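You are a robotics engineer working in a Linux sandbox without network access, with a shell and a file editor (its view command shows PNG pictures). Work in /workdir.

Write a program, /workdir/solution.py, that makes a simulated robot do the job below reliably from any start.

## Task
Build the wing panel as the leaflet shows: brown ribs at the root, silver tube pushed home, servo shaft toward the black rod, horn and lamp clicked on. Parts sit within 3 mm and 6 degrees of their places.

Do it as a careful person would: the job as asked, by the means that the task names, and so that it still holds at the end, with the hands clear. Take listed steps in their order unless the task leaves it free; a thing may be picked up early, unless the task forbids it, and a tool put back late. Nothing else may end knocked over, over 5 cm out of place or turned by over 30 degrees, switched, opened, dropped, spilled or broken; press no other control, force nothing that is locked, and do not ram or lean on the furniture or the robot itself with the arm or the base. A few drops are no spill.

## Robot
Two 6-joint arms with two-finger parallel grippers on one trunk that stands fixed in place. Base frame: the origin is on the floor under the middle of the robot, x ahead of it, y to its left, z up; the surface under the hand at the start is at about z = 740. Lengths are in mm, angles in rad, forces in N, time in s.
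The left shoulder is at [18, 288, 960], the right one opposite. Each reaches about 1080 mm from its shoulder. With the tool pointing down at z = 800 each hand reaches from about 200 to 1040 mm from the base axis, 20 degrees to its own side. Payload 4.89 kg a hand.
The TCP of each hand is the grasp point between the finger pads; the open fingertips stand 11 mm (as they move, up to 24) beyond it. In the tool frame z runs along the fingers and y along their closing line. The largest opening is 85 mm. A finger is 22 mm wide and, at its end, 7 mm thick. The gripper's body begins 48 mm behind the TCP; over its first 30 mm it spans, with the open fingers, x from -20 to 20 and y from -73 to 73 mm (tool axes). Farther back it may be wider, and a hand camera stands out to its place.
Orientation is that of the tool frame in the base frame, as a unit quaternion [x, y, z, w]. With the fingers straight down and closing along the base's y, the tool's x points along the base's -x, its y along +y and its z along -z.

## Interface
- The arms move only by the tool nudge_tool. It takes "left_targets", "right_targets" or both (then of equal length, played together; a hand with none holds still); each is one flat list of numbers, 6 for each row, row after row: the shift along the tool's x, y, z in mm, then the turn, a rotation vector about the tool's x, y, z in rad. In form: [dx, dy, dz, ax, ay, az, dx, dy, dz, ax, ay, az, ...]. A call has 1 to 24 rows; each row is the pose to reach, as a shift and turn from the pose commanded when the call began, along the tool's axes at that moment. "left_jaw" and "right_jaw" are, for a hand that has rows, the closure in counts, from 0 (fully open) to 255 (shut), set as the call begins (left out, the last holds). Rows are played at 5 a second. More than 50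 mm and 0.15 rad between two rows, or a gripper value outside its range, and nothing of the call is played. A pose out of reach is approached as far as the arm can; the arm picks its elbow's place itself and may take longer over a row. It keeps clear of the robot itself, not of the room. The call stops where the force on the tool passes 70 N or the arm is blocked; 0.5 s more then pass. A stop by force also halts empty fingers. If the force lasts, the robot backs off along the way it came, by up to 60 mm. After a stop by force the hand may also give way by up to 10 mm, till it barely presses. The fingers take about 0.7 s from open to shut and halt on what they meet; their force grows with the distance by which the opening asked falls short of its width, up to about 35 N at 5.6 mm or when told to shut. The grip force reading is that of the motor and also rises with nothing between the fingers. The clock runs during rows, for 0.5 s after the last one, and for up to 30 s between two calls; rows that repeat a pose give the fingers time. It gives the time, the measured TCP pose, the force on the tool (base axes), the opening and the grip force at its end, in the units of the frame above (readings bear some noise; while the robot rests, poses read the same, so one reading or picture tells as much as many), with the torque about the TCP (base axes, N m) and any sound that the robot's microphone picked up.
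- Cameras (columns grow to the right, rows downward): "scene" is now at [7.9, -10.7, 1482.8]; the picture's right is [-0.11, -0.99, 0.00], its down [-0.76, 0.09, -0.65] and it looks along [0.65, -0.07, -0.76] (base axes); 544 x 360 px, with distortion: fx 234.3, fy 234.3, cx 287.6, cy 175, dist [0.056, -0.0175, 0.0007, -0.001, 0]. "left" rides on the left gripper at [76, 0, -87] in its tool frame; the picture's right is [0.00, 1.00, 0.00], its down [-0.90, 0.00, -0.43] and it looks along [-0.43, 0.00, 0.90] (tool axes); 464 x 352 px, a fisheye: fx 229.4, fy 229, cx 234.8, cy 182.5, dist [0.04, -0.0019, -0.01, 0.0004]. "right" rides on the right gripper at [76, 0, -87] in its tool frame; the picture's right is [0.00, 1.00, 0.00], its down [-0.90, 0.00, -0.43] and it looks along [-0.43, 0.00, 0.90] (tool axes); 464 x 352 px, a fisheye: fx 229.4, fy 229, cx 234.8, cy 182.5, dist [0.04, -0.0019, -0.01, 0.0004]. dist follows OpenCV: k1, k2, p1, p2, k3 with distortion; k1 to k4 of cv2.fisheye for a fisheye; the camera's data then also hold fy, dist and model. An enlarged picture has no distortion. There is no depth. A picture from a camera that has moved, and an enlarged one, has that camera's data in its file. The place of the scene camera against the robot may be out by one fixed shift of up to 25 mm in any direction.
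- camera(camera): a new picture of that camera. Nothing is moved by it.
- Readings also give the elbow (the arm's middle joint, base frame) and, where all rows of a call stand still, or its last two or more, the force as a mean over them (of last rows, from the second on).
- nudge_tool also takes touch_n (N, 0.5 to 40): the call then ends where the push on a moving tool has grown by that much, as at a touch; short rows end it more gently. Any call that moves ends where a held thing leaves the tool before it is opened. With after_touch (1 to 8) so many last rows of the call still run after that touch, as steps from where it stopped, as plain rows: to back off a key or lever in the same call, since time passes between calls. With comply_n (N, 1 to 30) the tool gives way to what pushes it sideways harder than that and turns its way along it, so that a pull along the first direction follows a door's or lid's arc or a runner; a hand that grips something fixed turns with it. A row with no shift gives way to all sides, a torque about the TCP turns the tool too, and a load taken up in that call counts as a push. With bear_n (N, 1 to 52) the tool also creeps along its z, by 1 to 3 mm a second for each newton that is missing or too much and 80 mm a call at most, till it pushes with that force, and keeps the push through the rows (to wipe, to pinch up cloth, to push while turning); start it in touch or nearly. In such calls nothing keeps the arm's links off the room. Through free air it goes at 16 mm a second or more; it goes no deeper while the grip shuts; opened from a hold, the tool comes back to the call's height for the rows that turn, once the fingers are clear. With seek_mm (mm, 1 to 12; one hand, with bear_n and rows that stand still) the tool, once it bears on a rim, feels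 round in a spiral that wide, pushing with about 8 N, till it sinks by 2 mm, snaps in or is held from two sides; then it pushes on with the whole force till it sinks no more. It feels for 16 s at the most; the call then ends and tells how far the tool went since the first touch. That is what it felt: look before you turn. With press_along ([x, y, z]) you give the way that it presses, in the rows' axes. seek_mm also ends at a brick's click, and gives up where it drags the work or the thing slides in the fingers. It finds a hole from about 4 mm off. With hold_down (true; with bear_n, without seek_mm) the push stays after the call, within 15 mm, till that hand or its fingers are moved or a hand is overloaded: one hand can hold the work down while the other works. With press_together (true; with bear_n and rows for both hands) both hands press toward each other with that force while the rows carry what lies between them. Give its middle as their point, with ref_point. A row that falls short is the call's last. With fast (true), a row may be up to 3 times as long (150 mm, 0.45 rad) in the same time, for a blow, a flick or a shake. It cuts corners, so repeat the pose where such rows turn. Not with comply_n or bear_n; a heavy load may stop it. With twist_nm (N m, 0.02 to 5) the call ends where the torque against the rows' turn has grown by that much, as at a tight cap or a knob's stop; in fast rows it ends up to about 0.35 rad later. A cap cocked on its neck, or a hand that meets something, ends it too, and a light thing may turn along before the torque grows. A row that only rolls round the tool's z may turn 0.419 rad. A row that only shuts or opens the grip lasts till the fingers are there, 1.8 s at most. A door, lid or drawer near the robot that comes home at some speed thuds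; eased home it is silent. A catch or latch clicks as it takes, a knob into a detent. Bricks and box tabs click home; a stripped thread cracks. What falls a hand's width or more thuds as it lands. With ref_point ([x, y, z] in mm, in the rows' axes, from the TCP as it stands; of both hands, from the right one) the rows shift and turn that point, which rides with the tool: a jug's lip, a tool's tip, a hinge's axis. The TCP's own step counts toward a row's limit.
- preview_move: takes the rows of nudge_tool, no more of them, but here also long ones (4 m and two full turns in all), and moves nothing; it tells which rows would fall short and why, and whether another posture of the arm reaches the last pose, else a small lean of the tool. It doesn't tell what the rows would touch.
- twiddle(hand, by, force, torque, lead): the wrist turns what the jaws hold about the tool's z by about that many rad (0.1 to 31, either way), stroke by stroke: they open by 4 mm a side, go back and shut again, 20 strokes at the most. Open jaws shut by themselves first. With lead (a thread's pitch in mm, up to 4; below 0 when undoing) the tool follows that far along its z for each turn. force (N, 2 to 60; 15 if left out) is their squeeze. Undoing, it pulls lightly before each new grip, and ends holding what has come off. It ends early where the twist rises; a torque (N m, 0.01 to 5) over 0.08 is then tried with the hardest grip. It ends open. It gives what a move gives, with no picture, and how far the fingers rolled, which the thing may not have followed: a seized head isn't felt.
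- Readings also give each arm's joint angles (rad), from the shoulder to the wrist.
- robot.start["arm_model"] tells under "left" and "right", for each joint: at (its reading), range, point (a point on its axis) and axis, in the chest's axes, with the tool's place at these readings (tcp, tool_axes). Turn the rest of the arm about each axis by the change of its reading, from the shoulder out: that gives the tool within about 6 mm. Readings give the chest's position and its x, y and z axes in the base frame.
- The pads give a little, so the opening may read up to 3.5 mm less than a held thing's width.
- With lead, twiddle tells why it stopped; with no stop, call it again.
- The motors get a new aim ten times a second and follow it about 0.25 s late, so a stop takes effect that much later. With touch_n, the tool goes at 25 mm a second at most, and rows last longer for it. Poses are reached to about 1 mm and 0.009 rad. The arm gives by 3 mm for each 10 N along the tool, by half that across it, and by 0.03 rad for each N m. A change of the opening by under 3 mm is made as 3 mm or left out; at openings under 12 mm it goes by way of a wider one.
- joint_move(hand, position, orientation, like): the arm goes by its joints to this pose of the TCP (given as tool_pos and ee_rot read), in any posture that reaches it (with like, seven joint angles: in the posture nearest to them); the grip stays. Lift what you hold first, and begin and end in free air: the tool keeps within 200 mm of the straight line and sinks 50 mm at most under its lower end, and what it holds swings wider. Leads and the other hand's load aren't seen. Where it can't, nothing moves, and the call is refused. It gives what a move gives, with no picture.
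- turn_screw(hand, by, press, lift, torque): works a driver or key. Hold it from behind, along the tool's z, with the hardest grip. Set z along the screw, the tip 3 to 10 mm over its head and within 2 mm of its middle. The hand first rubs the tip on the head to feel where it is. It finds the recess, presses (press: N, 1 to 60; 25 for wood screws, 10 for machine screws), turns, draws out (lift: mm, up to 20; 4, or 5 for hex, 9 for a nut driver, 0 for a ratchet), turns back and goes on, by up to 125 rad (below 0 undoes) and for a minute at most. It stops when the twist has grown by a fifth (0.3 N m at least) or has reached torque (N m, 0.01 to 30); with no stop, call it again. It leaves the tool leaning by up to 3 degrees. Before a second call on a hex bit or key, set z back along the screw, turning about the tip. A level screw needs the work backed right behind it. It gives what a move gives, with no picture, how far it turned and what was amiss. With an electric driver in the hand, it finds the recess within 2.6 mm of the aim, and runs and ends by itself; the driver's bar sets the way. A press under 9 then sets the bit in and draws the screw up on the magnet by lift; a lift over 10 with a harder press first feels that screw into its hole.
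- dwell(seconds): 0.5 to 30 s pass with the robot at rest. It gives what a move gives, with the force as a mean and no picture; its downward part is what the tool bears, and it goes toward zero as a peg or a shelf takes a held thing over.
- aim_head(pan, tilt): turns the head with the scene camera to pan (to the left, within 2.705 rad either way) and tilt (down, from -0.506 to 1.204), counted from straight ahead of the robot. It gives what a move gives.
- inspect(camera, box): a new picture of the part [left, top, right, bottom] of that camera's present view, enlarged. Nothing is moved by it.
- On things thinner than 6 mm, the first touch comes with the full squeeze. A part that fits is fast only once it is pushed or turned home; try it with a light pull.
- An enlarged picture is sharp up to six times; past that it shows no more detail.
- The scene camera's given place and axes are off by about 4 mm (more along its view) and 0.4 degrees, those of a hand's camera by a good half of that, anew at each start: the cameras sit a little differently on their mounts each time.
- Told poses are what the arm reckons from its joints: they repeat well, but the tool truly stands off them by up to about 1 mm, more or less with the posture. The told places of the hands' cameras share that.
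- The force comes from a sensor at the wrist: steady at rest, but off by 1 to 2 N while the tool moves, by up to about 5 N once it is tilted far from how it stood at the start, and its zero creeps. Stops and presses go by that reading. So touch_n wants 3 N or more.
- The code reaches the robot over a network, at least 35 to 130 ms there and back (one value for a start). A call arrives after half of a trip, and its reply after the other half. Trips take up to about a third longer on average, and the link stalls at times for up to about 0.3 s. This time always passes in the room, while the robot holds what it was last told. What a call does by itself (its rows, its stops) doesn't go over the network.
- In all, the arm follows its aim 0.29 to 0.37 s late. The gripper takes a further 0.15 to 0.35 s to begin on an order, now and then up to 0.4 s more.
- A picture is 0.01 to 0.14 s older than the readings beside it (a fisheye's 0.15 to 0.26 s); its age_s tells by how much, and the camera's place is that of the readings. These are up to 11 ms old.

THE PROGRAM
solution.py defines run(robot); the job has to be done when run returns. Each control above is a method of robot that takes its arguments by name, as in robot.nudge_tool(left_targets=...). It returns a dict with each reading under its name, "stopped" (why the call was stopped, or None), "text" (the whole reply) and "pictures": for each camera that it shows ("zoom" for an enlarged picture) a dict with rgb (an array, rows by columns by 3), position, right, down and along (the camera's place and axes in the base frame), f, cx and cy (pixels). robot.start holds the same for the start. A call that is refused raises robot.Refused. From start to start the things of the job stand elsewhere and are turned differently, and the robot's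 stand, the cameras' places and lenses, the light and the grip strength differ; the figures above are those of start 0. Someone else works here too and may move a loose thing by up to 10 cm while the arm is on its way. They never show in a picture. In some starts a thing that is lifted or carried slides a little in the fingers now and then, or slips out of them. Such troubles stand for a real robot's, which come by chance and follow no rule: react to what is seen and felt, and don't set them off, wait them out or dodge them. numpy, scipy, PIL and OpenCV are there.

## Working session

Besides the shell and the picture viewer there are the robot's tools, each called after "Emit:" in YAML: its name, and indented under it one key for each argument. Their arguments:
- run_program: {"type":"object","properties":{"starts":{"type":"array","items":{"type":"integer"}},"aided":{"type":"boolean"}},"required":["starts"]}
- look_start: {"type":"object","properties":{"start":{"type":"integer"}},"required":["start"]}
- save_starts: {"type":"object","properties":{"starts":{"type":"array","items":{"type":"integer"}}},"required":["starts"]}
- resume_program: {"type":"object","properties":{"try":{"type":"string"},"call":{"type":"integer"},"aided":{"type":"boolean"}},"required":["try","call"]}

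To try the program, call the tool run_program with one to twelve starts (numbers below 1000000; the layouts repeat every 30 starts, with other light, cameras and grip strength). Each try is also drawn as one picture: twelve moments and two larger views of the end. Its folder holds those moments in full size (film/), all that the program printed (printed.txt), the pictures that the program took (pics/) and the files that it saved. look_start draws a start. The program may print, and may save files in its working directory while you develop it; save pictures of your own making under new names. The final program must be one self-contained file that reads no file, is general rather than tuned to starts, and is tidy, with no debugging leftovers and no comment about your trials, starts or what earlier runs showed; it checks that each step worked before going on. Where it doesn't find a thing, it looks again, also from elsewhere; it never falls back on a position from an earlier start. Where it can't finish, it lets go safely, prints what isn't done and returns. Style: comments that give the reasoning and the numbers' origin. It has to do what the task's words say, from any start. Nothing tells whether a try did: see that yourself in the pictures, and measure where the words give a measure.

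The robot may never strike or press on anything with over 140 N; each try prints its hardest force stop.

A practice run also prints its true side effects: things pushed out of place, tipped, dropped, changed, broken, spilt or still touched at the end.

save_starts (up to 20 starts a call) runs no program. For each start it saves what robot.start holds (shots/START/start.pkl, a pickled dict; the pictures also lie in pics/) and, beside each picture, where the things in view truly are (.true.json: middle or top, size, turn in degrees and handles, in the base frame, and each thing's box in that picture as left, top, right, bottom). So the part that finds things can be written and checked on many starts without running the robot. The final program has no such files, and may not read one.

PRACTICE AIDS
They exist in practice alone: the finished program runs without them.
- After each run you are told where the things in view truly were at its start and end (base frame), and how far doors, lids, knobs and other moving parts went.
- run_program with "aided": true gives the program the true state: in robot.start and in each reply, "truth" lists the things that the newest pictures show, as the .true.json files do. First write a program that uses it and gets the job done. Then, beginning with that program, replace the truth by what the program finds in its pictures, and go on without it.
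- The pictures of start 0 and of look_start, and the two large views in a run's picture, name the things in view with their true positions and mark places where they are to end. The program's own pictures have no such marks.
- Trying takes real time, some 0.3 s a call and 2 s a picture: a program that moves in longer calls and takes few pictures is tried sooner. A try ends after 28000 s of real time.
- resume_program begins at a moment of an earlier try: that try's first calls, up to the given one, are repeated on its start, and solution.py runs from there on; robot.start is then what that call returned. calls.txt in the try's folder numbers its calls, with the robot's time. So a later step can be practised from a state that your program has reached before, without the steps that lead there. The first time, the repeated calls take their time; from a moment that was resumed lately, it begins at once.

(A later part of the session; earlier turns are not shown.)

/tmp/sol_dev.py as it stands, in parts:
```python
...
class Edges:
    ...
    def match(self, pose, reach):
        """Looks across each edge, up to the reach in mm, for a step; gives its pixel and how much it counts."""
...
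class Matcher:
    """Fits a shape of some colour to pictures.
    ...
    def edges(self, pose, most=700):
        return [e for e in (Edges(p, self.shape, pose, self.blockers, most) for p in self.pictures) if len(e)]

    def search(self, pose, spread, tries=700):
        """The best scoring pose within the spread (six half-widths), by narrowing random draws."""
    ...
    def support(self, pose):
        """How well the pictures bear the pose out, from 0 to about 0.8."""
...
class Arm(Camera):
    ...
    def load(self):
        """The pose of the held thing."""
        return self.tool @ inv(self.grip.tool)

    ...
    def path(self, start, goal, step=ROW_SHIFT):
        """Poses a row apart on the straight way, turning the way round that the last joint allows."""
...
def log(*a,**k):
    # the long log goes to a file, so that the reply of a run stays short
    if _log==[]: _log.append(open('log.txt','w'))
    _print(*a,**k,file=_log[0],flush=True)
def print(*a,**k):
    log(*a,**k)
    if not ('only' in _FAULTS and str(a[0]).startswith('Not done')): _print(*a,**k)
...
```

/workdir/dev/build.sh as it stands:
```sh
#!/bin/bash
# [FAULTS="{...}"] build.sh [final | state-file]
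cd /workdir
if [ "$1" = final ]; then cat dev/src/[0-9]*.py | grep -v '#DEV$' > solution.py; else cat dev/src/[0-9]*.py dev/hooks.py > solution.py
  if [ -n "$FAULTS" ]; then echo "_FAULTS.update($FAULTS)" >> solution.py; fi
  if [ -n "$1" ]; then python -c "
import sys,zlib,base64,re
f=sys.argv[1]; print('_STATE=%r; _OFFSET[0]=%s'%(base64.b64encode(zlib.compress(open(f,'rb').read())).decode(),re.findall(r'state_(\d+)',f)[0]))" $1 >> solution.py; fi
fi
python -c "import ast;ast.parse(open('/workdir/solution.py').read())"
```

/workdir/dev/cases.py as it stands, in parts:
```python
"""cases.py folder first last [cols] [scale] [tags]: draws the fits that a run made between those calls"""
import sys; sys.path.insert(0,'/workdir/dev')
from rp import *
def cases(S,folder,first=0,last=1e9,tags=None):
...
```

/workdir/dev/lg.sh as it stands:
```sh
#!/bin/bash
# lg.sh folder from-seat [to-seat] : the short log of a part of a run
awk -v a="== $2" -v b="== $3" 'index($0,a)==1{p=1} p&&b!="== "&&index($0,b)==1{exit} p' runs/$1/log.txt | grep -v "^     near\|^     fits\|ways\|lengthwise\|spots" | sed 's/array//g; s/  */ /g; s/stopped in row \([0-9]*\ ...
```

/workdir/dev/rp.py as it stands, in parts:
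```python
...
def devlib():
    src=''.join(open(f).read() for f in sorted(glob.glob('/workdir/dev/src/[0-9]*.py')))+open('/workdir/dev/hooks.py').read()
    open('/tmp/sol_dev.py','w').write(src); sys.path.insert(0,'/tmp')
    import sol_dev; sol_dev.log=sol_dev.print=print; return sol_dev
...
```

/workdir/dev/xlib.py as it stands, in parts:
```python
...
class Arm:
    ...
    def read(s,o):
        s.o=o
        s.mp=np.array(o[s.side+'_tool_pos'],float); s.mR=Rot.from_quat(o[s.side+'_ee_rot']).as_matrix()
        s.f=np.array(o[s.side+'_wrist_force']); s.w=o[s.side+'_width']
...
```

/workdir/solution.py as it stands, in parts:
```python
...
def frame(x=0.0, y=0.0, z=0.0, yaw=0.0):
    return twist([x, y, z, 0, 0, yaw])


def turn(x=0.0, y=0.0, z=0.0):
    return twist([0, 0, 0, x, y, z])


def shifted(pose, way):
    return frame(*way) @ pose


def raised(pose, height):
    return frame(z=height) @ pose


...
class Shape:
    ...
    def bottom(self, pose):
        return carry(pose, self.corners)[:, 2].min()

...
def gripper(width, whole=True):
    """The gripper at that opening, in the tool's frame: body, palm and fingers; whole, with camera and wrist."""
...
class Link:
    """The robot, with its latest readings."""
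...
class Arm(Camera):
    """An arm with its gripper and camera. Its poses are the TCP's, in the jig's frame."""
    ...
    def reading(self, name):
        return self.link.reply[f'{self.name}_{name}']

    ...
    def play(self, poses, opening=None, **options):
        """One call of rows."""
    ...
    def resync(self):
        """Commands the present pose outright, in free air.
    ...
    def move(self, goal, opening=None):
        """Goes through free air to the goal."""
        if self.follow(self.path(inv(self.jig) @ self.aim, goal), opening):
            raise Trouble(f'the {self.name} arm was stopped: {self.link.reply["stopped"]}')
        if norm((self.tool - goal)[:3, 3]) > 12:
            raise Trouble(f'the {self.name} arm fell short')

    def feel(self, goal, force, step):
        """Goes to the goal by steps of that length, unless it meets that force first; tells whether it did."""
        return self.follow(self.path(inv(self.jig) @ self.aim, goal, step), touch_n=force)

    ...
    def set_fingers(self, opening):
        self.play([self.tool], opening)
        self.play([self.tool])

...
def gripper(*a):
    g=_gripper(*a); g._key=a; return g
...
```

View /tmp/m.png

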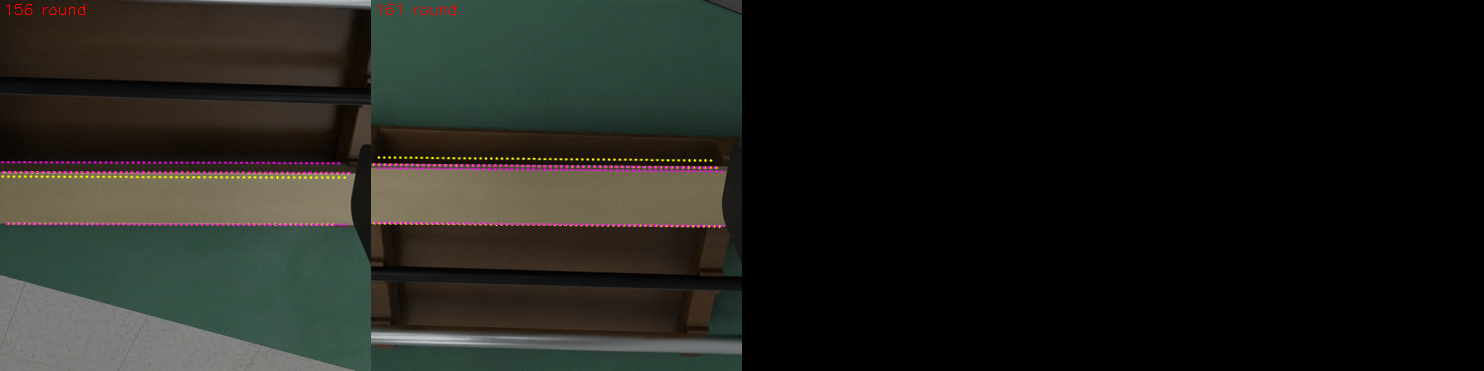

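Emit:
run_program:
  starts: [16,7,1,10]
  aided: true

```text
start 16: the program ran to its end; ended at 479 s after 406 calls; force stops 0; side effects: none; picture: runs/029_start16/film.png
truly, at the start (base frame, mm): spruce spar middle [389.0, 75.0, 757.0], turned -94.0 degrees; spruce spar middle [423.0, 73.0, 757.0], turned -94.0 degrees; spruce spar middle [457.0, 70.0, 757.0], turned -94.0 degrees; plywood rib middle [636.0, -327.0, 759.0], turned -89.0 degrees; plywood rib middle [634.0, -237.0, 759.0], turned -89.0 degrees; plywood rib middle [638.0, -387.0, 759.0], turned -89.0 degrees; balsa rib middle [633.0, -207.0, 759.0], turned -89.0 degrees; balsa rib middle [636.0, -297.0, 759.0], turned -89.0 degrees; balsa rib middle [637.0, -357.0, 759.0], turned -89.0 degrees; balsa rib middle [635.0, -267.0, 759.0], turned -89.0 degrees; white wing tip middle [459.0, -305.0, 757.0], turned 44.0 degrees; carbon rod middle [670.0, 427.0, 757.0], turned 14.0 degrees; aluminium joiner tube middle [679.0, 392.0, 758.0], turned 14.0 degrees; trailing edge strip middle [660.0, 469.0, 756.0], turned 14.0 degrees; servo mount middle [796.0, 262.0, 747.0], turned 26.0 degrees; aileron servo middle [567.0, 306.0, 757.0], turned 91.0 degrees
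truly, at the end (base frame, mm): spruce spar middle [389.0, 75.0, 757.0], turned -94.0 degrees; spruce spar middle [423.0, 73.0, 757.0], turned -94.0 degrees; spruce spar middle [568.0, 52.0, 773.0], turned -90.0 degrees; plywood rib middle [636.0, -327.0, 759.0], turned -89.0 degrees; plywood rib middle [634.0, -237.0, 759.0], turned -89.0 degrees; plywood rib middle [638.0, -387.0, 759.0], turned -89.0 degrees; balsa rib middle [633.0, -207.0, 759.0], turned -89.0 degrees; balsa rib middle [636.0, -297.0, 759.0], turned -89.0 degrees; balsa rib middle [637.0, -357.0, 759.0], turned -89.0 degrees; balsa rib middle [635.0, -267.0, 759.0], turned -89.0 degrees; white wing tip middle [459.0, -305.0, 757.0], turned 44.0 degrees; carbon rod middle [670.0, 431.0, 757.0], turned 10.0 degrees; aluminium joiner tube middle [679.0, 391.0, 758.0], turned 14.0 degrees; trailing edge strip middle [690.0, 58.0, 772.0], turned -90.0 degrees; servo mount middle [796.0, 262.0, 747.0], turned 26.0 degrees; aileron servo middle [567.0, 306.0, 757.0], turned 91.0 degrees
lower spar: the spar slipped out of the fingers
lower spar: the spar slipped out of the fingers
lower spar: the spar slipped out of the fingers
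trailing edge: the trailing edge slipped out of the fingers
trailing edge: the trailing edge slipped out of the fingers
trailing edge: the trailing edge slipped out of the fingers
OFF: ['trailing edge [-0.9, 0.6, -1.9]']

start 7: the program ran to its end; ended at 489 s after 349 calls; force stops 0; side effects: none; picture: runs/029_start7/film.png
truly, at the start (base frame, mm): spruce spar middle [490.0, -26.0, 757.0], turned -95.0 degrees; spruce spar middle [523.0, -28.0, 757.0], turned -95.0 degrees; spruce spar middle [557.0, -31.0, 757.0], turned -95.0 degrees; plywood rib middle [832.0, -376.0, 759.0], turned -91.0 degrees; plywood rib middle [834.0, -286.0, 759.0], turned -91.0 degrees; plywood rib middle [831.0, -436.0, 759.0], turned -91.0 degrees; balsa rib middle [834.0, -256.0, 759.0], turned -91.0 degrees; balsa rib middle [833.0, -346.0, 759.0], turned -91.0 degrees; balsa rib middle [832.0, -406.0, 759.0], turned -91.0 degrees; balsa rib middle [833.0, -316.0, 759.0], turned -91.0 degrees; white wing tip middle [634.0, -368.0, 757.0], turned 144.0 degrees; carbon rod middle [705.0, 423.0, 757.0], turned 4.0 degrees; aluminium joiner tube middle [708.0, 388.0, 758.0], turned 4.0 degrees; trailing edge strip middle [703.0, 467.0, 756.0], turned 4.0 degrees; servo mount middle [754.0, 276.0, 747.0], turned -30.0 degrees; aileron servo middle [666.0, 252.0, 757.0], turned -19.0 degrees
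truly, at the end (base frame, mm): spruce spar middle [490.0, -26.0, 757.0], turned -94.0 degrees; spruce spar middle [668.0, 1.0, 773.0], turned -90.0 degrees; spruce spar middle [592.0, -14.0, 743.0], turned -90.0 degrees; plywood rib middle [832.0, -376.0, 759.0], turned -91.0 degrees; plywood rib middle [834.0, -286.0, 759.0], turned -91.0 degrees; plywood rib middle [831.0, -436.0, 759.0], turned -91.0 degrees; balsa rib middle [834.0, -256.0, 759.0], turned -91.0 degrees; balsa rib middle [833.0, -346.0, 759.0], turned -91.0 degrees; balsa rib middle [832.0, -406.0, 759.0], turned -91.0 degrees; balsa rib middle [833.0, -316.0, 759.0], turned -91.0 degrees; white wing tip middle [634.0, -368.0, 757.0], turned 144.0 degrees; carbon rod middle [705.0, 423.0, 757.0], turned 4.0 degrees; aluminium joiner tube middle [708.0, 388.0, 758.0], turned 4.0 degrees; trailing edge strip middle [791.0, 8.0, 772.0], turned -90.0 degrees; servo mount middle [754.0, 276.0, 747.0], turned -30.0 degrees; aileron servo middle [666.0, 252.0, 757.0], turned -19.0 degrees
lower spar: the spar slipped out of the fingers
lower spar: the spar slipped out of the fingers
trailing edge: the trailing edge slipped out of the fingers
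trailing edge: the trailing edge slipped out of the fingers
trailing edge: the trailing edge slipped out of the fingers
OFF: []

start 1: the program ran to its end; ended at 908 s after 630 calls; force stops 0; side effects: none; picture: runs/029_start1/film.png
truly, at the start (base frame, mm): spruce spar middle [491.0, 57.0, 757.0], turned -92.0 degrees; spruce spar middle [525.0, 55.0, 757.0], turned -92.0 degrees; spruce spar middle [559.0, 54.0, 757.0], turned -92.0 degrees; plywood rib middle [737.0, -354.0, 759.0], turned -88.0 degrees; plywood rib middle [734.0, -264.0, 759.0], turned -88.0 degrees; plywood rib middle [739.0, -414.0, 759.0], turned -88.0 degrees; balsa rib middle [733.0, -234.0, 759.0], turned -88.0 degrees; balsa rib middle [736.0, -324.0, 759.0], turned -88.0 degrees; balsa rib middle [738.0, -384.0, 759.0], turned -88.0 degrees; balsa rib middle [735.0, -294.0, 759.0], turned -88.0 degrees; white wing tip middle [538.0, -437.0, 757.0], turned -91.0 degrees; carbon rod middle [660.0, 439.0, 757.0], turned 4.0 degrees; aluminium joiner tube middle [663.0, 403.0, 758.0], turned 4.0 degrees; trailing edge strip middle [658.0, 482.0, 756.0], turned 4.0 degrees; servo mount middle [887.0, 371.0, 747.0], turned -126.0 degrees; aileron servo middle [587.0, 289.0, 757.0], turned -130.0 degrees
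truly, at the end (base frame, mm): spruce spar middle [491.0, 57.0, 757.0], turned -92.0 degrees; spruce spar middle [668.0, 52.0, 773.0], turned -90.0 degrees; spruce spar middle [587.0, 54.0, 745.0], turned -90.0 degrees; plywood rib middle [737.0, -354.0, 759.0], turned -88.0 degrees; plywood rib middle [734.0, -264.0, 759.0], turned -88.0 degrees; plywood rib middle [739.0, -414.0, 759.0], turned -88.0 degrees; balsa rib middle [733.0, -234.0, 759.0], turned -88.0 degrees; balsa rib middle [736.0, -324.0, 759.0], turned -88.0 degrees; balsa rib middle [738.0, -384.0, 759.0], turned -88.0 degrees; balsa rib middle [735.0, -294.0, 759.0], turned -88.0 degrees; white wing tip middle [538.0, -437.0, 757.0], turned -91.0 degrees; carbon rod middle [660.0, 439.0, 757.0], turned 4.0 degrees; aluminium joiner tube middle [663.0, 403.0, 758.0], turned 4.0 degrees; trailing edge strip middle [598.0, 350.0, 742.0], turned -22.0 degrees; servo mount middle [887.0, 371.0, 747.0], turned -126.0 degrees; aileron servo middle [587.0, 289.0, 757.0], turned -130.0 degrees
lower spar: the spar slipped out of the fingers
lower spar: the spar slipped out of the fingers
trailing edge: the trailing edge slipped out of the fingers
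trailing edge: the fingers did not close on the trailing edge
trailing edge: the fingers did not close on the trailing edge
trailing edge: the fingers did not close on the trailing edge
trailing edge: the trailing edge slipped out of the fingers
trailing edge: the fingers did not close on the trailing edge
FAILED trailing edge 
given up
OFF: []

start 10: the program ran to its end; ended at 485 s after 377 calls; force stops 0; side effects: none; picture: runs/029_start10/film.png
truly, at the start (base frame, mm): spruce spar middle [435.0, 19.0, 757.0], turned -92.0 degrees; spruce spar middle [469.0, 18.0, 757.0], turned -92.0 degrees; spruce spar middle [503.0, 17.0, 757.0], turned -92.0 degrees; plywood rib middle [731.0, -350.0, 759.0], turned -70.0 degrees; plywood rib middle [700.0, -265.0, 759.0], turned -70.0 degrees; plywood rib middle [751.0, -406.0, 759.0], turned -70.0 degrees; balsa rib middle [690.0, -237.0, 759.0], turned -70.0 degrees; balsa rib middle [721.0, -322.0, 759.0], turned -70.0 degrees; balsa rib middle [741.0, -378.0, 759.0], turned -70.0 degrees; balsa rib middle [710.0, -293.0, 759.0], turned -70.0 degrees; white wing tip middle [496.0, -358.0, 757.0], turned -8.0 degrees; carbon rod middle [722.0, 434.0, 757.0], turned -16.0 degrees; aluminium joiner tube middle [712.0, 399.0, 758.0], turned -16.0 degrees; trailing edge strip middle [734.0, 475.0, 756.0], turned -16.0 degrees; servo mount middle [746.0, 304.0, 747.0], turned -12.0 degrees; aileron servo middle [669.0, 324.0, 757.0], turned -2.0 degrees
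truly, at the end (base frame, mm): spruce spar middle [434.0, 19.0, 757.0], turned -91.0 degrees; spruce spar middle [468.0, 18.0, 757.0], turned -91.0 degrees; spruce spar middle [618.0, 52.0, 773.0], turned -90.0 degrees; plywood rib middle [731.0, -350.0, 759.0], turned -70.0 degrees; plywood rib middle [700.0, -265.0, 759.0], turned -70.0 degrees; plywood rib middle [751.0, -406.0, 759.0], turned -70.0 degrees; balsa rib middle [690.0, -237.0, 759.0], turned -70.0 degrees; balsa rib middle [721.0, -322.0, 759.0], turned -70.0 degrees; balsa rib middle [741.0, -378.0, 759.0], turned -70.0 degrees; balsa rib middle [710.0, -293.0, 759.0], turned -70.0 degrees; white wing tip middle [496.0, -358.0, 757.0], turned -8.0 degrees; carbon rod middle [722.0, 433.0, 757.0], turned -16.0 degrees; aluminium joiner tube middle [712.0, 399.0, 758.0], turned -16.0 degrees; trailing edge strip middle [741.0, 58.0, 772.0], turned -90.0 degrees; servo mount middle [746.0, 304.0, 747.0], turned -12.0 degrees; aileron servo middle [669.0, 324.0, 757.0], turned -2.0 degrees
lower spar: the spar slipped out of the fingers
lower spar: the spar slipped out of the fingers
lower spar: the spar slipped out of the fingers
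trailing edge: the trailing edge slipped out of the fingers
trailing edge: the trailing edge slipped out of the fingers
trailing edge: the trailing edge slipped out of the fingers
OFF: ['trailing edge [1.0, 1.1, -1.5]']
```

```bash
cd /workdir; dev/lg.sh 029_start1 "trailing edge" "zzz" | grep -v "discover" | cut -c1-135 | head -50; python - <<'E'
import pickle
f=open('runs/029_start1/rec.pkl','rb'); n=0; R=[]
while True:
    try: R.append(pickle.load(f))
    except EOFError: break
import re
calls=[int(m) for m in re.findall(r'grasp.*call (\d+)',open('runs/029_start1/log.txt').read())]
c=calls[4]
for i in range(c+1,c+7):
    name,k,r=R[i]; print(i,name,k.get('touch_n'),k.get('left_jaw'),r['left_tool_pos'],r['left_width'],r['left_wrist_force'],(r['stopped'] or '')[:70])
E
```

```text
== trailing edge call 145 t 219.1
 sight [-0.53 -0.56 0.07 0.02 -0.03 -0.12] 0.59
 grasp left [-44.5 0. 2.] dir [0. 0. -1.] w 25.3 lean 0.0 roll -0.28 cost 0.0 call 156
 closed 25.3 miss [-0.1 0.14 0. -0.18 -0.01 -0.08] force [-0.6, -0.3, 1.0]
 INJECT
 DROP at [-11.4 163.37 73.06 0.12 0.11 -17.9] width 0.0 call 165
trailing edge: the trailing edge slipped out of the fingers
 way round [(0.52, ([0.93, -0.37, -0.]), ([-0., -0., 1.])), (0.51, ([-0.93, 0.37, 0.]), ([0.04, 0.09, 1.]))] 2
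 sight [-0.25 -0.21 0.1 0.02 0.04 -0.] 0.63
 grasp left [-44.5 0. 2.] dir [0. 0. -1.] w 25.2 lean 0.0 roll -0.48 cost 2.9 call 206
 closed 0.0 miss [-0.25 0.17 -0.05 -0.04 -0.16 -0.13] force [-1.2, 0.3, 1.5]
trailing edge: the fingers did not close on the trailing edge
 way round [(0.55, ([0.93, -0.37, -0.]), ([0., -0., 1.])), (0.52, ([-0.93, 0.37, 0.]), ([0.04, 0.11, 0.99]))] 2
 sight [-0.25 0.06 0.08 0.02 0.01 0.] 0.62
 grasp left [-44.5 0. 2.] dir [0. 0. -1.] w 25.2 lean 0.0 roll -0.5 cost 2.9 call 252
 closed 0.0 miss [-0.19 -0.25 0.06 0.12 -0.08 -0.14] force [-0.9, 0.0, 1.1]
trailing edge: the fingers did not close on the trailing edge
 way round [(0.54, ([0.93, -0.37, -0.]), ([0., -0., 1.])), (0.54, ([-0.93, 0.37, 0.]), ([0.04, 0.11, 0.99]))] 2
 sight [-0.01 -2.36 0.26 0.01 -0.09 -0.29] 0.52
 make room None
 drag left [-29.73 126.19 29.31] [-49.53 -6.87 0.] call 296
 dragged [-49.72 -7.56 1.97] [0.8, 0.5, 3.4] None
 way round [(0.5, ([0.93, -0.37, -0.]), ([-0., -0., 1.])), (0.51, ([-0.93, 0.37, 0.]), ([0.04, 0.1 , 0.99]))] 2
 sight [-0.01 -2.43 0.22 0. -0.07 -0.31] 0.54
 make room None
 drag left [-61.63 122.52 29.64] [-7.93 -1.07 0.] call 341
 dragged [-7.29 -0.73 0.6] [1.7, -0.3, 4.8] None
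 way round [(0.54, ([0.93, -0.37, -0.]), ([-0., -0., 1.])), (0.5, ([-0.93, 0.37, 0.]), ([0.04, 0.1 , 0.99]))] 2
 sight [-0.77 -0.13 0.08 0.02 -0.01 -0.01] 0.62
 grasp left [-44.5 0. 2.] dir [0. 0. -1.] w 25.2 lean 0.0 roll -0.52 cost 3.0 call 388
 closed 0.0 miss [-0.23 0.43 1.25 0.03 0.12 -0.06] force [-0.8, -0.1, 1.4]
trailing edge: the fingers did not close on the trailing edge
 way round [(0.51, ([0.93, -0.37, -0.]), ([-0., -0., 1.])), (0.51, ([-0.93, 0.37, 0.]), ([0.04, 0.09, 1.]))] 2
 sight [-0.26 0.02 0.05 0.02 0.03 -0.02] 0.66
 grasp left [46. 0. 2.] dir [0. 0. -1.] w 25.1 lean 0.0 roll -0.45 cost 3.3 call 435
 closed 25.3 miss [0.09 -0.24 1.15 0.22 -0.1 0.12] force [-1.0, -0.5, 0.8]
 INJECT
 DROP at [-64.6 129.83 72.16 -0.09 0.09 -22.04] width 0.0 call 443
trailing edge: the trailing edge slipped out of the fingers
 way round [(0.54, ([0.93, -0.38, -0.]), ([0., -0., 1.])), (0.53, ([-0.93, 0.38, 0.]), ([0.05, 0.11, 0.99]))] 2
 sight [0.51 0.04 0.11 0.02 -0.08 -0.02] 0.65
 grasp left [46. 0. 2.] dir [0. 0. -1.] w 25.1 lean 0.0 roll -0.46 cost 3.3 call 484
 closed 0.0 miss [0.11 -0.32 1.16 0.11 0.01 0.17] force [-0.9, 0.4, 0.5]
trailing edge: the fingers did not close on the trailing edge
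 way round [(0.53, ([0.93, -0.38, -0.]), ([0., -0., 1.])), (0.6, ([-0.93, 0.38, 0.]), ([0.06, 0.14, 0.99]))] 2
 sight [0.5 -1.93 0.21 0.01 -0.01 -0.26] 0.57
 make room None
 drag left [-62.58 137.83 29.05] [-5.72 -13.87 0.] call 529
 dragged [-5.11 -12.81 1.36] [0.3, 3.1, 5.9] None
 way round [(0.54, ([0.93, -0.38, -0.]), ([0., -0., 1.])), (0.62, ([-0.93, 0.38, 0.]), ([0.06, 0.14, 0.99]))] 2
253 nudge_tool 5 None [594.6, 349.9, 764.5] 34.7 [-0.9, -0.2, 0.7] 
254 nudge_tool None 255 [595.0, 349.0, 770.4] 0.0 [-1.2, 0.2, 2.1] stopped in row 1 (left hand): the held thing left the tool; the comman
255 nudge_tool None None [594.9, 348.9, 770.4] 0.0 [-0.9, 0.0, 1.1] 
256 nudge_tool None 150 [595.1, 349.0, 769.8] 34.7 [-1.1, -0.3, 0.6] 
257 nudge_tool None None [595.1, 348.9, 769.9] 34.7 [-1.0, 0.2, 1.0] 
258 nudge_tool None None [594.7, 349.2, 794.0] 34.7 [-0.9, -0.3, 0.0] 
```

```bash
cd /workdir; python - <<'E'
import pickle
f=open('runs/029_start1/rec.pkl','rb'); n=0; R=[]
while True:
    try: R.append(pickle.load(f))
    except EOFError: break
for c in (388,435,484):
  for i in range(c+1,c+5):
    name,k,r=R[i]; print(i,k.get('touch_n'),k.get('left_jaw'),[round(v,1) for v in k['left_targets'][-6:-3]],r['left_tool_pos'],r['left_width'],r['left_wrist_force'],r['left_moment'],(r['stopped'] or '')[:150])
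E
grep -h "trailing" runs/02[0-6]*/printed.txt | sort | uniq -c; python - <<'E'
import glob,re
for f in sorted(glob.glob('/workdir/runs/0[12]*/log.txt')):
    L=open(f).read().split('\n')
    for a,b in zip(L,L[1:]):
        if 'grasp' in a and re.search(r' w 25\.[0-3]',a) and float(re.search(r'cost ([\d.]+)',a)[1])>2: print(f[14:25],re.sub(' +',' ',a)[:75],re.sub(' +',' ',b)[:36])
E
```

```text
389 5 None [-0.0, -0.0, 15.0] [559.3, 353.6, 764.9] 35.6 [-0.9, -0.2, 1.1] [0.05, -0.14, 0.02] 
390 3 None [-0.0, -0.0, 3.0] [559.2, 353.8, 763.2] 35.6 [-0.6, -0.4, 1.7] [0.05, -0.15, 0.01] stopped in row 6 (left hand): the force on the tool changed by as much as was asked; the commanded pose now lies on the row's line, as far along as th
391 None 255 [-0.2, 0.4, 0.0] [559.4, 352.5, 770.0] 0.0 [-0.8, 0.1, 2.2] [0.03, -0.1, 0.0] stopped in row 1 (left hand): the held thing left the tool; the commanded pose is now the measured one
392 None None [0.0, 0.0, -0.0] [559.3, 352.4, 770.0] 0.0 [-0.8, -0.1, 1.4] [0.03, -0.16, -0.02] 
436 5 None [-0.0, -0.0, 15.0] [646.7, 327.3, 764.7] 35.2 [-1.4, 0.0, 1.0] [0.01, -0.21, 0.01] 
437 3 None [-0.0, -0.0, 3.0] [646.6, 327.2, 763.3] 35.2 [-1.4, -0.2, 1.6] [0.03, -0.19, 0.02] stopped in row 5 (left hand): the force on the tool changed by as much as was asked; the commanded pose now lies on the row's line, as far along as th
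438 None 255 [0.1, -0.2, -0.0] [646.8, 327.2, 764.1] 25.3 [-1.0, 0.3, 3.5] [0.08, -0.22, 0.0] 
439 None None [-0.2, 0.1, -0.8] [646.7, 327.2, 764.1] 25.3 [-1.0, -0.5, 0.8] [0.09, -0.19, 0.0] 
485 5 None [-0.0, -0.0, 15.0] [646.7, 327.5, 764.8] 35.6 [-0.9, -0.1, 0.7] [0.04, -0.12, 0.03] 
486 3 None [0.0, -0.0, 3.0] [646.5, 327.8, 763.3] 35.6 [-1.0, -0.1, 0.8] [0.03, -0.12, 0.01] stopped in row 5 (left hand): the force on the tool changed by as much as was asked; the commanded pose now lies on the row's line, as far along as th
487 None 255 [0.1, -0.3, -0.0] [646.4, 326.4, 770.3] 0.0 [-0.6, 0.3, 2.2] [0.0, -0.11, -0.02] stopped in row 1 (left hand): the held thing left the tool; the commanded pose is now the measured one
488 None None [0.0, -0.0, -0.0] [646.4, 326.3, 770.4] 0.0 [-0.9, 0.4, 0.5] [-0.02, -0.12, -0.01] 
      1 FAILED trailing edge 
      1 Not done: rear top spar, trailing edge, black rod, silver tube, servo mount, servo, lamp, horn.
      1 Not done: rib 3, rib 4, rib 5, rib 6, rib 7, wing tip, front top spar, rear top spar, trailing edge, black rod, silver tube, servo mount, servo, lamp, horn.
      1 Not done: rib 5, rib 6, rib 7, wing tip, front top spar, rear top spar, trailing edge, black rod, silver tube, servo mount, servo, lamp, horn.
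      1 Not done: trailing edge, black rod, silver tube, servo mount, servo, lamp, horn.
      1 Not done: wing tip, front top spar, rear top spar, trailing edge, black rod, silver tube, servo mount, servo, lamp, horn.
      1 OFF: ['lower spar [-0.4, -2.1, 0.1]', 'rib 1 [-5.6, 31.0, -19.3]', 'rib 2 [16.5, -32.0, -17.2]', 'rib 3 [16.5, 13.0, -17.1]', 'rib 4 [-0.4, -46.0, -0.0]', 'wing tip [0.9, 3.0, 4.3]', 'front top spar [-0.3, -2.4, -21.9]', 'rear top spar [-60.4, -2.4, -14.3]', 'trailing edge [-148.0, 445.1, -17.2]', 'black rod [34.7, 410.5, -31.1]', 'silver tube [-21.5, 254.0, -26.2]', 'servo mount [72.7, 295.0, -45.8]', 'servo [-89.3, 281.0, -39.5]']
      1 OFF: ['lower spar [-1.6, 1.2, 0.1]', 'rib 4 [-1.5, 1.6, 0.1]', 'rib 5 [-1.6, 1.6, 0.1]', 'rib 7 [-1.9, 0.6, 0.2]', 'wing tip [-2.0, 0.6, 0.1]', 'front top spar [-1.6, 1.2, 0.1]', 'rear top spar [-61.6, 1.1, 7.8]', 'trailing edge [-89.1, 459.3, -17.0]', 'black rod [81.4, 422.3, -31.1]', 'silver tube [16.7, 263.6, -26.0]', 'servo mount [54.3, 326.6, -45.8]', 'servo [-33.7, 302.6, -39.5]']
      1 OFF: ['rib 1 [-2.0, 0.1, -0.3]', 'rib 3 [-1.7, 45.1, -0.4]', 'rib 4 [18.5, -286.9, -25.4]', 'rib 5 [18.7, -241.9, -25.4]', 'rib 6 [19.0, -171.9, -25.5]', 'rib 7 [19.1, -131.9, -25.5]', 'wing tip [12.3, -346.9, -30.7]', 'front top spar [-1.4, -0.4, -22.4]', 'rear top spar [-61.4, -0.1, -14.8]', 'trailing edge [-164.0, 443.5, -17.7]', 'black rod [2.6, 406.5, -31.5]', 'silver tube [-66.9, 247.1, -26.3]', 'servo mount [238.8, 321.2, -46.4]', 'servo [34.8, 316.1, -40.1]']
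      1 OFF: ['rib 1 [-2.2, -0.3, -0.0]', 'rib 2 [-2.1, -0.3, -0.1]', 'trailing edge [89.7, -15.1, -31.5]', 'black rod [147.2, 374.1, -31.2]', 'silver tube [87.9, 216.7, -26.1]', 'servo mount [197.4, 261.7, -46.1]', 'servo [-31.6, 305.7, -39.8]']
      1 OFF: ['rib 1 [-2.3, -0.1, 0.2]', 'rib 2 [-2.2, -0.1, 0.3]', 'rib 3 [-2.2, 44.9, 0.3]', 'rib 4 [-60.2, -0.1, -1.7]', 'rib 5 [-60.2, 44.9, -1.7]', 'rib 6 [-60.2, 114.9, -1.6]', 'rib 7 [-60.1, 154.9, -1.6]', 'front top spar [-2.2, -0.5, 1.3]', 'trailing edge [-0.8, -61.1, -0.8]', 'black rod [-15.2, -1.5, -1.9]', 'silver tube [86.8, 263.9, -25.7]', 'servo mount [-1.8, -0.1, 1.4]']
      1 OFF: ['rib 5 [0.8, 45.7, 0.5]', 'rib 6 [0.8, 115.7, 0.5]', 'rib 7 [0.8, 155.7, 0.5]', 'wing tip [-126.2, -119.3, -29.5]', 'front top spar [0.8, 1.3, -21.5]', 'rear top spar [-59.2, 1.3, -13.9]', 'trailing edge [-134.8, 445.8, -16.8]', 'black rod [37.8, 409.3, -30.6]', 'silver tube [-26.3, 250.7, -25.6]', 'servo mount [-150.2, 348.7, -45.4]', 'servo [-87.2, 265.7, -39.1]']
      1 the trailing edge could not be fitted
      9 trailing edge: the fingers did not close on the trailing edge
      2 trailing edge: the fingers met something on their way to the trailing edge
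      3 trailing edge: the trailing edge does not go home
      4 trailing edge: the trailing edge slipped out of the fingers
026_start16  grasp left [-44.5 0. 2. ] dir [ 0. 0. -1.] w 25.2 lean 0.0 roll -1.3 cost   closed 0.0 miss [-0.08 -0.11 0.05 0
026_start16  grasp left [-44.5 0. 2. ] dir [ 0. 0. -1.] w 25.2 lean 0.0 roll -1.3 cost   closed 0.0 miss [ 0.18 -0.44 -0.09 
026_start16  grasp left [46. 0. 2.] dir [ 0. 0. -1.] w 25.1 lean 0.0 roll -1.2 cost 3.5  closed 0.0 miss [-0.12 -0.19 -0.03 
026_start16  grasp left [46. 0. 2.] dir [ 0. 0. -1.] w 25.1 lean 0.0 roll -1.19 cost 5. trailing edge: the fingers met somet
026_start16  grasp left [46. 0. 2.] dir [ 0. 0. -1.] w 25.1 lean 0.0 roll -1.19 cost 7. trailing edge: the fingers met somet
026_start19  grasp left [46. 0. 2.] dir [ 0. 0. -1.] w 25.1 lean 0.0 roll -0.65 cost 3.  closed 0.0 miss [ 0.03 -0.34 -0.55 
026_start19  grasp left [-60. 0. 2.] dir [ 0. 0. -1.] w 25.2 lean 0.0 roll -0.75 cost 4  closed 0.0 miss [-0.05 0.16 -0.43 -
026_start19  grasp left [-90. 0. 2.] dir [ 0. 0. -1.] w 25.0 lean 0.0 roll -0.81 cost 5  closed 25.2 miss [-0.03 -0.27 0.21 
029_start1/  grasp left [-44.5 0. 2. ] dir [ 0. 0. -1.] w 25.2 lean 0.0 roll -0.48 cost  closed 0.0 miss [-0.25 0.17 -0.05 -
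029_start1/  grasp left [-44.5 0. 2. ] dir [ 0. 0. -1.] w 25.2 lean 0.0 roll -0.5 cost   closed 0.0 miss [-0.19 -0.25 0.06 0
029_start1/  grasp left [-44.5 0. 2. ] dir [ 0. 0. -1.] w 25.2 lean 0.0 roll -0.52 cost  closed 0.0 miss [-0.23 0.43 1.25 0.
029_start1/  grasp left [46. 0. 2.] dir [ 0. 0. -1.] w 25.1 lean 0.0 roll -0.45 cost 3.  closed 25.3 miss [ 0.09 -0.24 1.15 
029_start1/  grasp left [46. 0. 2.] dir [ 0. 0. -1.] w 25.1 lean 0.0 roll -0.46 cost 3.  closed 0.0 miss [ 0.11 -0.32 1.16 0
029_start1/  grasp left [-44.5 0. 2. ] dir [ 0. 0. -1.] w 25.2 lean 0.0 roll -0.54 cost  closed 0.0 miss [ 0.37 0.39 0.27 0.
029_start7/  grasp left [120. 0. 2.] dir [ 0. 0. -1.] w 25.3 lean 0.5 roll -0.96 cost 6  closed 25.2 miss [ 0.04 0.07 0.3 -0
```

```bash
cd /workdir; cat dev/src/[1-4]*.py | grep -v '#DEV$' > solution.py; cat >> solution.py <<'E'

def run(robot):
    np.set_printoptions(precision=1,suppress=True)
    link=Link(robot); link.robot.start.setdefault('pictures',{})
    if 'left' not in robot.start['pictures']: robot.start['pictures'].update(robot.camera(camera='left')['pictures'])
    arm=Arm(link,'left'); arm.resync(); R=arm.tool.copy(); fails=0
    for pre,sq,lean in [(10,0,0),(10,0,0),(0,2,0),(0,2,0),(10,2,0),(10,2,0),(20,0,0),(20,0,0),(6,0,0.4),(6,0,0.4),(6,2,0.4),(0,0,0),(0,0,0),(10,0,0),(10,0,0),(0,2,0),(0,2,0),(10,2,0),(10,2,0)]:
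        up=R.copy(); up[2,3]=80; arm.move(up,36)
        t=[t for t in robot.camera(camera='left')['truth'] if 'trailing' in t['name']][0]
        c=np.array(t['centre'])-(0,0,740); y=R[:3,1]
        R=shifted(R,y*((c-R[:3,3])@y)*(1,1,0))
        tool=R@turn(y=lean); tool=raised(tool,3-gripper(36).bottom(tool))
        arm.move(raised(tool,10)); arm.feel(tool,5,4); arm.feel(raised(tool,-6),3,0.7); z0=arm.tool[2,3]
        if pre: arm.move(raised(inv(arm.jig)@arm.aim,-0.3*pre))
        f=arm.reading('wrist_force'); at=inv(arm.jig)@arm.aim
        arm.play([at],25.2-sq if sq else 0); arm.play([at]); w=arm.width; z1=arm.tool[2,3]
        arm.move(raised(at,10+0.3*pre)); w2=arm.width
        arm.play([arm.tool],0); arm.play([arm.tool]); w3=arm.width
        print(pre,sq,lean,'z',round(z0,1),round(z1,1),'f',f[2],'w',w,w2,w3,c)
        arm.move(raised(at,1+0.3*pre)); arm.set_fingers(36)
        fails+=w3<20
        if fails>7: break
E
python -c "import ast;ast.parse(open('/workdir/solution.py').read())"
```

```text
(no output)
```

Emit:
resume_program:
  try: "029_start1"
  call: 206
  aided: true

```text
start 1: the program crashed; ended at 567 s after 216 calls; force stops 1, the hardest at 70 N; side effects: none; picture: runs/030_start1/film.png
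truly, at the start (base frame, mm): spruce spar middle [491.0, 57.0, 757.0], turned -92.0 degrees; spruce spar middle [525.0, 55.0, 757.0], turned -92.0 degrees; spruce spar middle [559.0, 54.0, 757.0], turned -92.0 degrees; plywood rib middle [737.0, -354.0, 759.0], turned -88.0 degrees; plywood rib middle [734.0, -264.0, 759.0], turned -88.0 degrees; plywood rib middle [739.0, -414.0, 759.0], turned -88.0 degrees; balsa rib middle [733.0, -234.0, 759.0], turned -88.0 degrees; balsa rib middle [736.0, -324.0, 759.0], turned -88.0 degrees; balsa rib middle [738.0, -384.0, 759.0], turned -88.0 degrees; balsa rib middle [735.0, -294.0, 759.0], turned -88.0 degrees; white wing tip middle [538.0, -437.0, 757.0], turned -91.0 degrees; carbon rod middle [660.0, 439.0, 757.0], turned 4.0 degrees; aluminium joiner tube middle [663.0, 403.0, 758.0], turned 4.0 degrees; trailing edge strip middle [658.0, 482.0, 756.0], turned 4.0 degrees; servo mount middle [887.0, 371.0, 747.0], turned -126.0 degrees; aileron servo middle [587.0, 289.0, 757.0], turned -130.0 degrees
truly, at the end (base frame, mm): spruce spar middle [491.0, 57.0, 757.0], turned -92.0 degrees; spruce spar middle [668.0, 52.0, 773.0], turned -90.0 degrees; spruce spar middle [587.0, 54.0, 745.0], turned -90.0 degrees; plywood rib middle [737.0, -354.0, 759.0], turned -88.0 degrees; plywood rib middle [734.0, -264.0, 759.0], turned -88.0 degrees; plywood rib middle [739.0, -414.0, 759.0], turned -88.0 degrees; balsa rib middle [733.0, -234.0, 759.0], turned -88.0 degrees; balsa rib middle [736.0, -324.0, 759.0], turned -88.0 degrees; balsa rib middle [738.0, -384.0, 759.0], turned -88.0 degrees; balsa rib middle [735.0, -294.0, 759.0], turned -88.0 degrees; white wing tip middle [538.0, -437.0, 757.0], turned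 -91.0 degrees; carbon rod middle [660.0, 439.0, 757.0], turned 4.0 degrees; aluminium joiner tube middle [663.0, 403.0, 758.0], turned 4.0 degrees; trailing edge strip middle [629.0, 329.0, 742.0], turned -21.0 degrees; servo mount middle [887.0, 371.0, 747.0], turned -126.0 degrees; aileron servo middle [587.0, 289.0, 757.0], turned -130.0 degrees
10 0 0 z 23.2 23.9 f 8.1 w 25.3 25.3 25.3 [632. 327.   2.]
10 0 0 z 23.2 24.1 f 8.0 w 25.3 25.3 25.3 [631. 327.   2.]
0 2 0 z 23.0 24.1 f 0.8 w 25.3 25.3 25.3 [631. 327.   2.]
0 2 0 z 23.1 24.1 f 1.4 w 25.3 25.3 25.3 [631. 327.   2.]
10 2 0 z 23.1 24.0 f 8.8 w 25.3 25.3 25.3 [631. 327.   2.]
10 2 0 z 23.1 23.8 f 8.7 w 25.3 25.3 25.3 [631. 327.   2.]
20 0 0 z 23.1 24.1 f 15.5 w 25.3 25.3 25.3 [631. 327.   2.]
20 0 0 z 23.0 24.0 f 15.9 w 25.3 25.3 25.3 [630. 327.   2.]
6 0 0.4 z 25.6 26.3 f 4.9 w 25.3 25.3 25.3 [630. 327.   2.]
6 0 0.4 z 25.7 26.3 f 5.6 w 25.3 25.3 25.3 [629. 327.   2.]
6 2 0.4 z 25.6 26.3 f 5.3 w 25.3 25.3 25.3 [628. 327.   2.]
0 0 0 z 23.0 24.2 f 0.7 w 25.3 25.3 25.3 [628. 327.   2.]
0 0 0 z 23.2 24.1 f 0.9 w 25.3 25.3 25.3 [627. 327.   2.]
10 0 0 z 23.3 24.0 f 8.2 w 25.3 25.3 25.3 [627. 327.   2.]
10 0 0 z 23.1 29.4 f 8.2 w 0.0 0.0 0.0 [627. 327.   2.]
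Traceback (most recent call last):
  File "solution.py", line 1286, in run
    arm.move(raised(at,10+0.3*pre)); w2=arm.width
    ~~~~~~~~^^^^^^^^^^^^^^^^^^^^^^^
  File "solution.py", line 1251, in move
    raise Trouble(f'the {self.name} arm was stopped: {self.link.reply["stopped"]}')
<run_path>.Trouble: the left arm was stopped: stopped in row 2 (left hand): the held thing left the tool; the commanded pose is now the measured one
```

```bash
cd /workdir; cat dev/src/[1-4]*.py | grep -v '#DEV$' > solution.py; cat >> solution.py <<'E'

def run(robot):
    np.set_printoptions(precision=1,suppress=True)
    link=Link(robot); link.robot.start.setdefault('pictures',{})
    if 'left' not in robot.start['pictures']: robot.start['pictures'].update(robot.camera(camera='left')['pictures'])
    arm=Arm(link,'left'); arm.resync(); R=arm.tool.copy(); fails=0; rng=np.random.default_rng(0); out=[]
    for sq in [1.5]*24+[0]*16:
        op=rng.uniform(33,37); off=rng.uniform(-2,2)
        up=R.copy(); up[2,3]=60; arm.move(up,op)
        t=[t for t in robot.camera(camera='left')['truth'] if 'trailing' in t['name']][0]
        c=np.array(t['centre'])-(0,0,740); y=R[:3,1]
        R=shifted(R,y*((c-R[:3,3])@y)*(1,1,0))
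        tool=R@frame(y=off); tool=raised(tool,1.3-gripper(36).bottom(tool))
        arm.move(raised(tool,10)); arm.feel(tool,5,4); arm.feel(raised(tool,-4),3,0.7); z0=arm.tool[2,3]
        if sq: arm.set_fingers(25.2-sq)
        w=arm.width; arm.set_fingers(0); w3=arm.width
        out.append((sq,round(off,1),w if sq else '',w3))
        arm.set_fingers(36)
        fails+=w3<20
        if fails>5: break
    print(out)
E
python -c "import ast;ast.parse(open('/workdir/solution.py').read())"
```

```text
(no output)
```

Emit:
resume_program:
  try: "029_start1"
  call: 206
  aided: true

```text
start 1: the program ran to its end; ended at 484 s after 156 calls; force stops 0; side effects: none; picture: runs/031_start1/film.png
truly, at the start (base frame, mm): spruce spar middle [491.0, 57.0, 757.0], turned -92.0 degrees; spruce spar middle [525.0, 55.0, 757.0], turned -92.0 degrees; spruce spar middle [559.0, 54.0, 757.0], turned -92.0 degrees; plywood rib middle [737.0, -354.0, 759.0], turned -88.0 degrees; plywood rib middle [734.0, -264.0, 759.0], turned -88.0 degrees; plywood rib middle [739.0, -414.0, 759.0], turned -88.0 degrees; balsa rib middle [733.0, -234.0, 759.0], turned -88.0 degrees; balsa rib middle [736.0, -324.0, 759.0], turned -88.0 degrees; balsa rib middle [738.0, -384.0, 759.0], turned -88.0 degrees; balsa rib middle [735.0, -294.0, 759.0], turned -88.0 degrees; white wing tip middle [538.0, -437.0, 757.0], turned -91.0 degrees; carbon rod middle [660.0, 439.0, 757.0], turned 4.0 degrees; aluminium joiner tube middle [663.0, 403.0, 758.0], turned 4.0 degrees; trailing edge strip middle [658.0, 482.0, 756.0], turned 4.0 degrees; servo mount middle [887.0, 371.0, 747.0], turned -126.0 degrees; aileron servo middle [587.0, 289.0, 757.0], turned -130.0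 degrees
truly, at the end (base frame, mm): spruce spar middle [491.0, 57.0, 757.0], turned -92.0 degrees; spruce spar middle [668.0, 52.0, 773.0], turned -90.0 degrees; spruce spar middle [587.0, 54.0, 745.0], turned -90.0 degrees; plywood rib middle [737.0, -354.0, 759.0], turned -88.0 degrees; plywood rib middle [734.0, -264.0, 759.0], turned -88.0 degrees; plywood rib middle [739.0, -414.0, 759.0], turned -88.0 degrees; balsa rib middle [733.0, -234.0, 759.0], turned -88.0 degrees; balsa rib middle [736.0, -324.0, 759.0], turned -88.0 degrees; balsa rib middle [738.0, -384.0, 759.0], turned -88.0 degrees; balsa rib middle [735.0, -294.0, 759.0], turned -88.0 degrees; white wing tip middle [538.0, -437.0, 757.0], turned -91.0 degrees; carbon rod middle [660.0, 439.0, 757.0], turned 4.0 degrees; aluminium joiner tube middle [663.0, 403.0, 758.0], turned 4.0 degrees; trailing edge strip middle [639.0, 330.0, 752.0], turned -22.0 degrees; servo mount middle [887.0, 371.0, 747.0], turned -126.0 degrees; aileron servo middle [587.0, 289.0, 757.0], turned -130.0 degrees
[(1.5, -0.9, 23.7, 0.0), (1.5, -1.9, 25.3, 25.3), (1.5, 1.7, 25.3, 25.3), (1.5, 0.9, 25.3, 25.3), (1.5, 1.7, 25.3, 25.3), (1.5, -2.0, 25.3, 25.3), (1.5, -1.9, 25.3, 25.3), (1.5, -1.3, 25.3, 25.3), (1.5, 0.2, 25.3, 25.3), (1.5, -0.3, 23.7, 6.0), (1.5, -1.5, 23.9, 6.0), (1.5, 0.6, 23.9, 6.0), (1.5, -0.5, 22.1, 6.0), (1.5, 1.9, 23.9, 6.0)]
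```

```bash
cd /workdir; python dev/cases.py runs/029_start1 505 530 4 0.8 round; cp /tmp/m.png /tmp/m1.png
```

```text
(no output)
```

View /tmp/m.png

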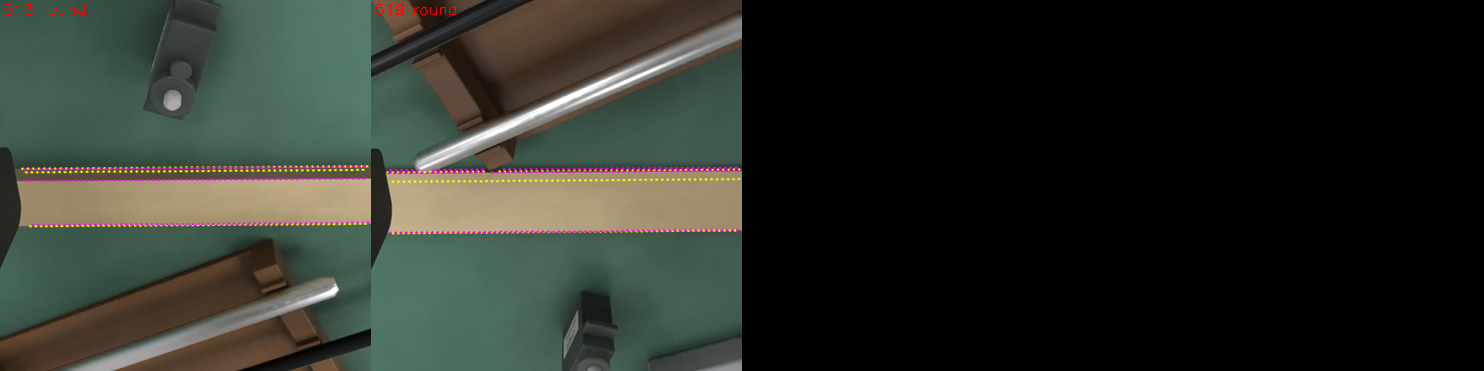

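```bash
cd /workdir; dev/build.sh; cat > /tmp/t.py <<'E'
import sys; sys.path.insert(0,'/workdir/dev')
from cases import *
import glob
S=devlib()
for folder in sorted(glob.glob('runs/02[89]_*')):
    out=[]
    for tag,pictures,items,extra in cases(S,folder,tags=['round']):
        r=[]
        for sh,T,bl in items:
            m=S.Matcher(pictures,sh,'balsa',bl); es=m.edges(T)
            r.append((round(m.support(T),2),round(np.concatenate([e.match(T,0.4)[1] for e in es]).mean(),2),round(np.concatenate([e.match(T,0.4)[1][~e.outline] for e in es]).mean(),2),round(sh.bottom(T),1)))
        print(folder[5:],pictures[0].call,*r)
E
python /tmp/t.py
```

```text
028_start16 225 (0.66, 0.81, 0.85, 13.2) (0.61, 0.6, 0.03, 11.2)
028_start3 156 (0.56, 0.96, 0.98, 13.1) (0.51, 0.64, 0.43, 11.4)
028_start7 156 (0.71, 0.9, 0.99, 15.1) (0.62, 0.68, 0.02, 13.0)
028_start9 160 (0.58, 0.53, 0.03, 14.2) (0.69, 0.98, 0.99, 13.4)
029_start1 188 (0.52, 0.89, 0.99, 0.8) (0.51, 0.67, 0.4, -0.4)
029_start1 234 (0.55, 0.9, 0.99, 0.7) (0.52, 0.61, 0.22, -0.6)
029_start1 280 (0.54, 0.91, 0.99, 0.6) (0.54, 0.52, 0.01, -0.7)
029_start1 325 (0.5, 0.9, 0.99, 1.0) (0.51, 0.66, 0.39, -0.1)
029_start1 370 (0.54, 0.88, 0.99, 0.8) (0.5, 0.65, 0.4, -0.4)
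029_start1 417 (0.51, 0.92, 0.99, 0.8) (0.51, 0.67, 0.42, -0.3)
029_start1 466 (0.54, 0.91, 0.99, 0.6) (0.53, 0.52, 0.0, -0.7)
029_start1 513 (0.53, 0.91, 0.99, 0.6) (0.6, 0.63, 0.0, -1.1)
029_start1 558 (0.54, 0.9, 0.99, 0.5) (0.62, 0.65, 0.01, -1.2)
029_start1 603 (0.51, 0.89, 0.99, 0.9) (0.5, 0.64, 0.41, -0.3)
029_start10 238 (0.74, 0.95, 0.99, 1.4) (0.7, 0.69, 0.05, -1.0)
029_start10 286 (0.71, 0.97, 0.99, 1.1) (0.69, 0.68, 0.03, -1.2)
029_start10 335 (0.68, 0.77, 0.52, 30.1) (0.62, 0.59, 0.02, 28.4)
029_start16 259 (0.64, 0.97, 0.98, 15.1) (0.45, 0.66, 0.98, 14.9)
029_start16 312 (0.58, 0.93, 0.99, 10.0) (0.53, 0.67, 0.38, 8.5)
029_start16 364 (0.6, 0.94, 0.99, 1.5) (0.57, 0.64, 0.29, -0.3)
029_start7 188 (0.58, 0.79, 0.99, 0.9) (0.54, 0.75, 0.38, 4.0)
029_start7 233 (0.56, 0.79, 0.98, 0.4) (0.55, 0.58, 0.01, -1.2)
029_start7 281 (0.53, 0.92, 0.97, 3.4) (0.47, 0.6, 0.02, 0.3)
```

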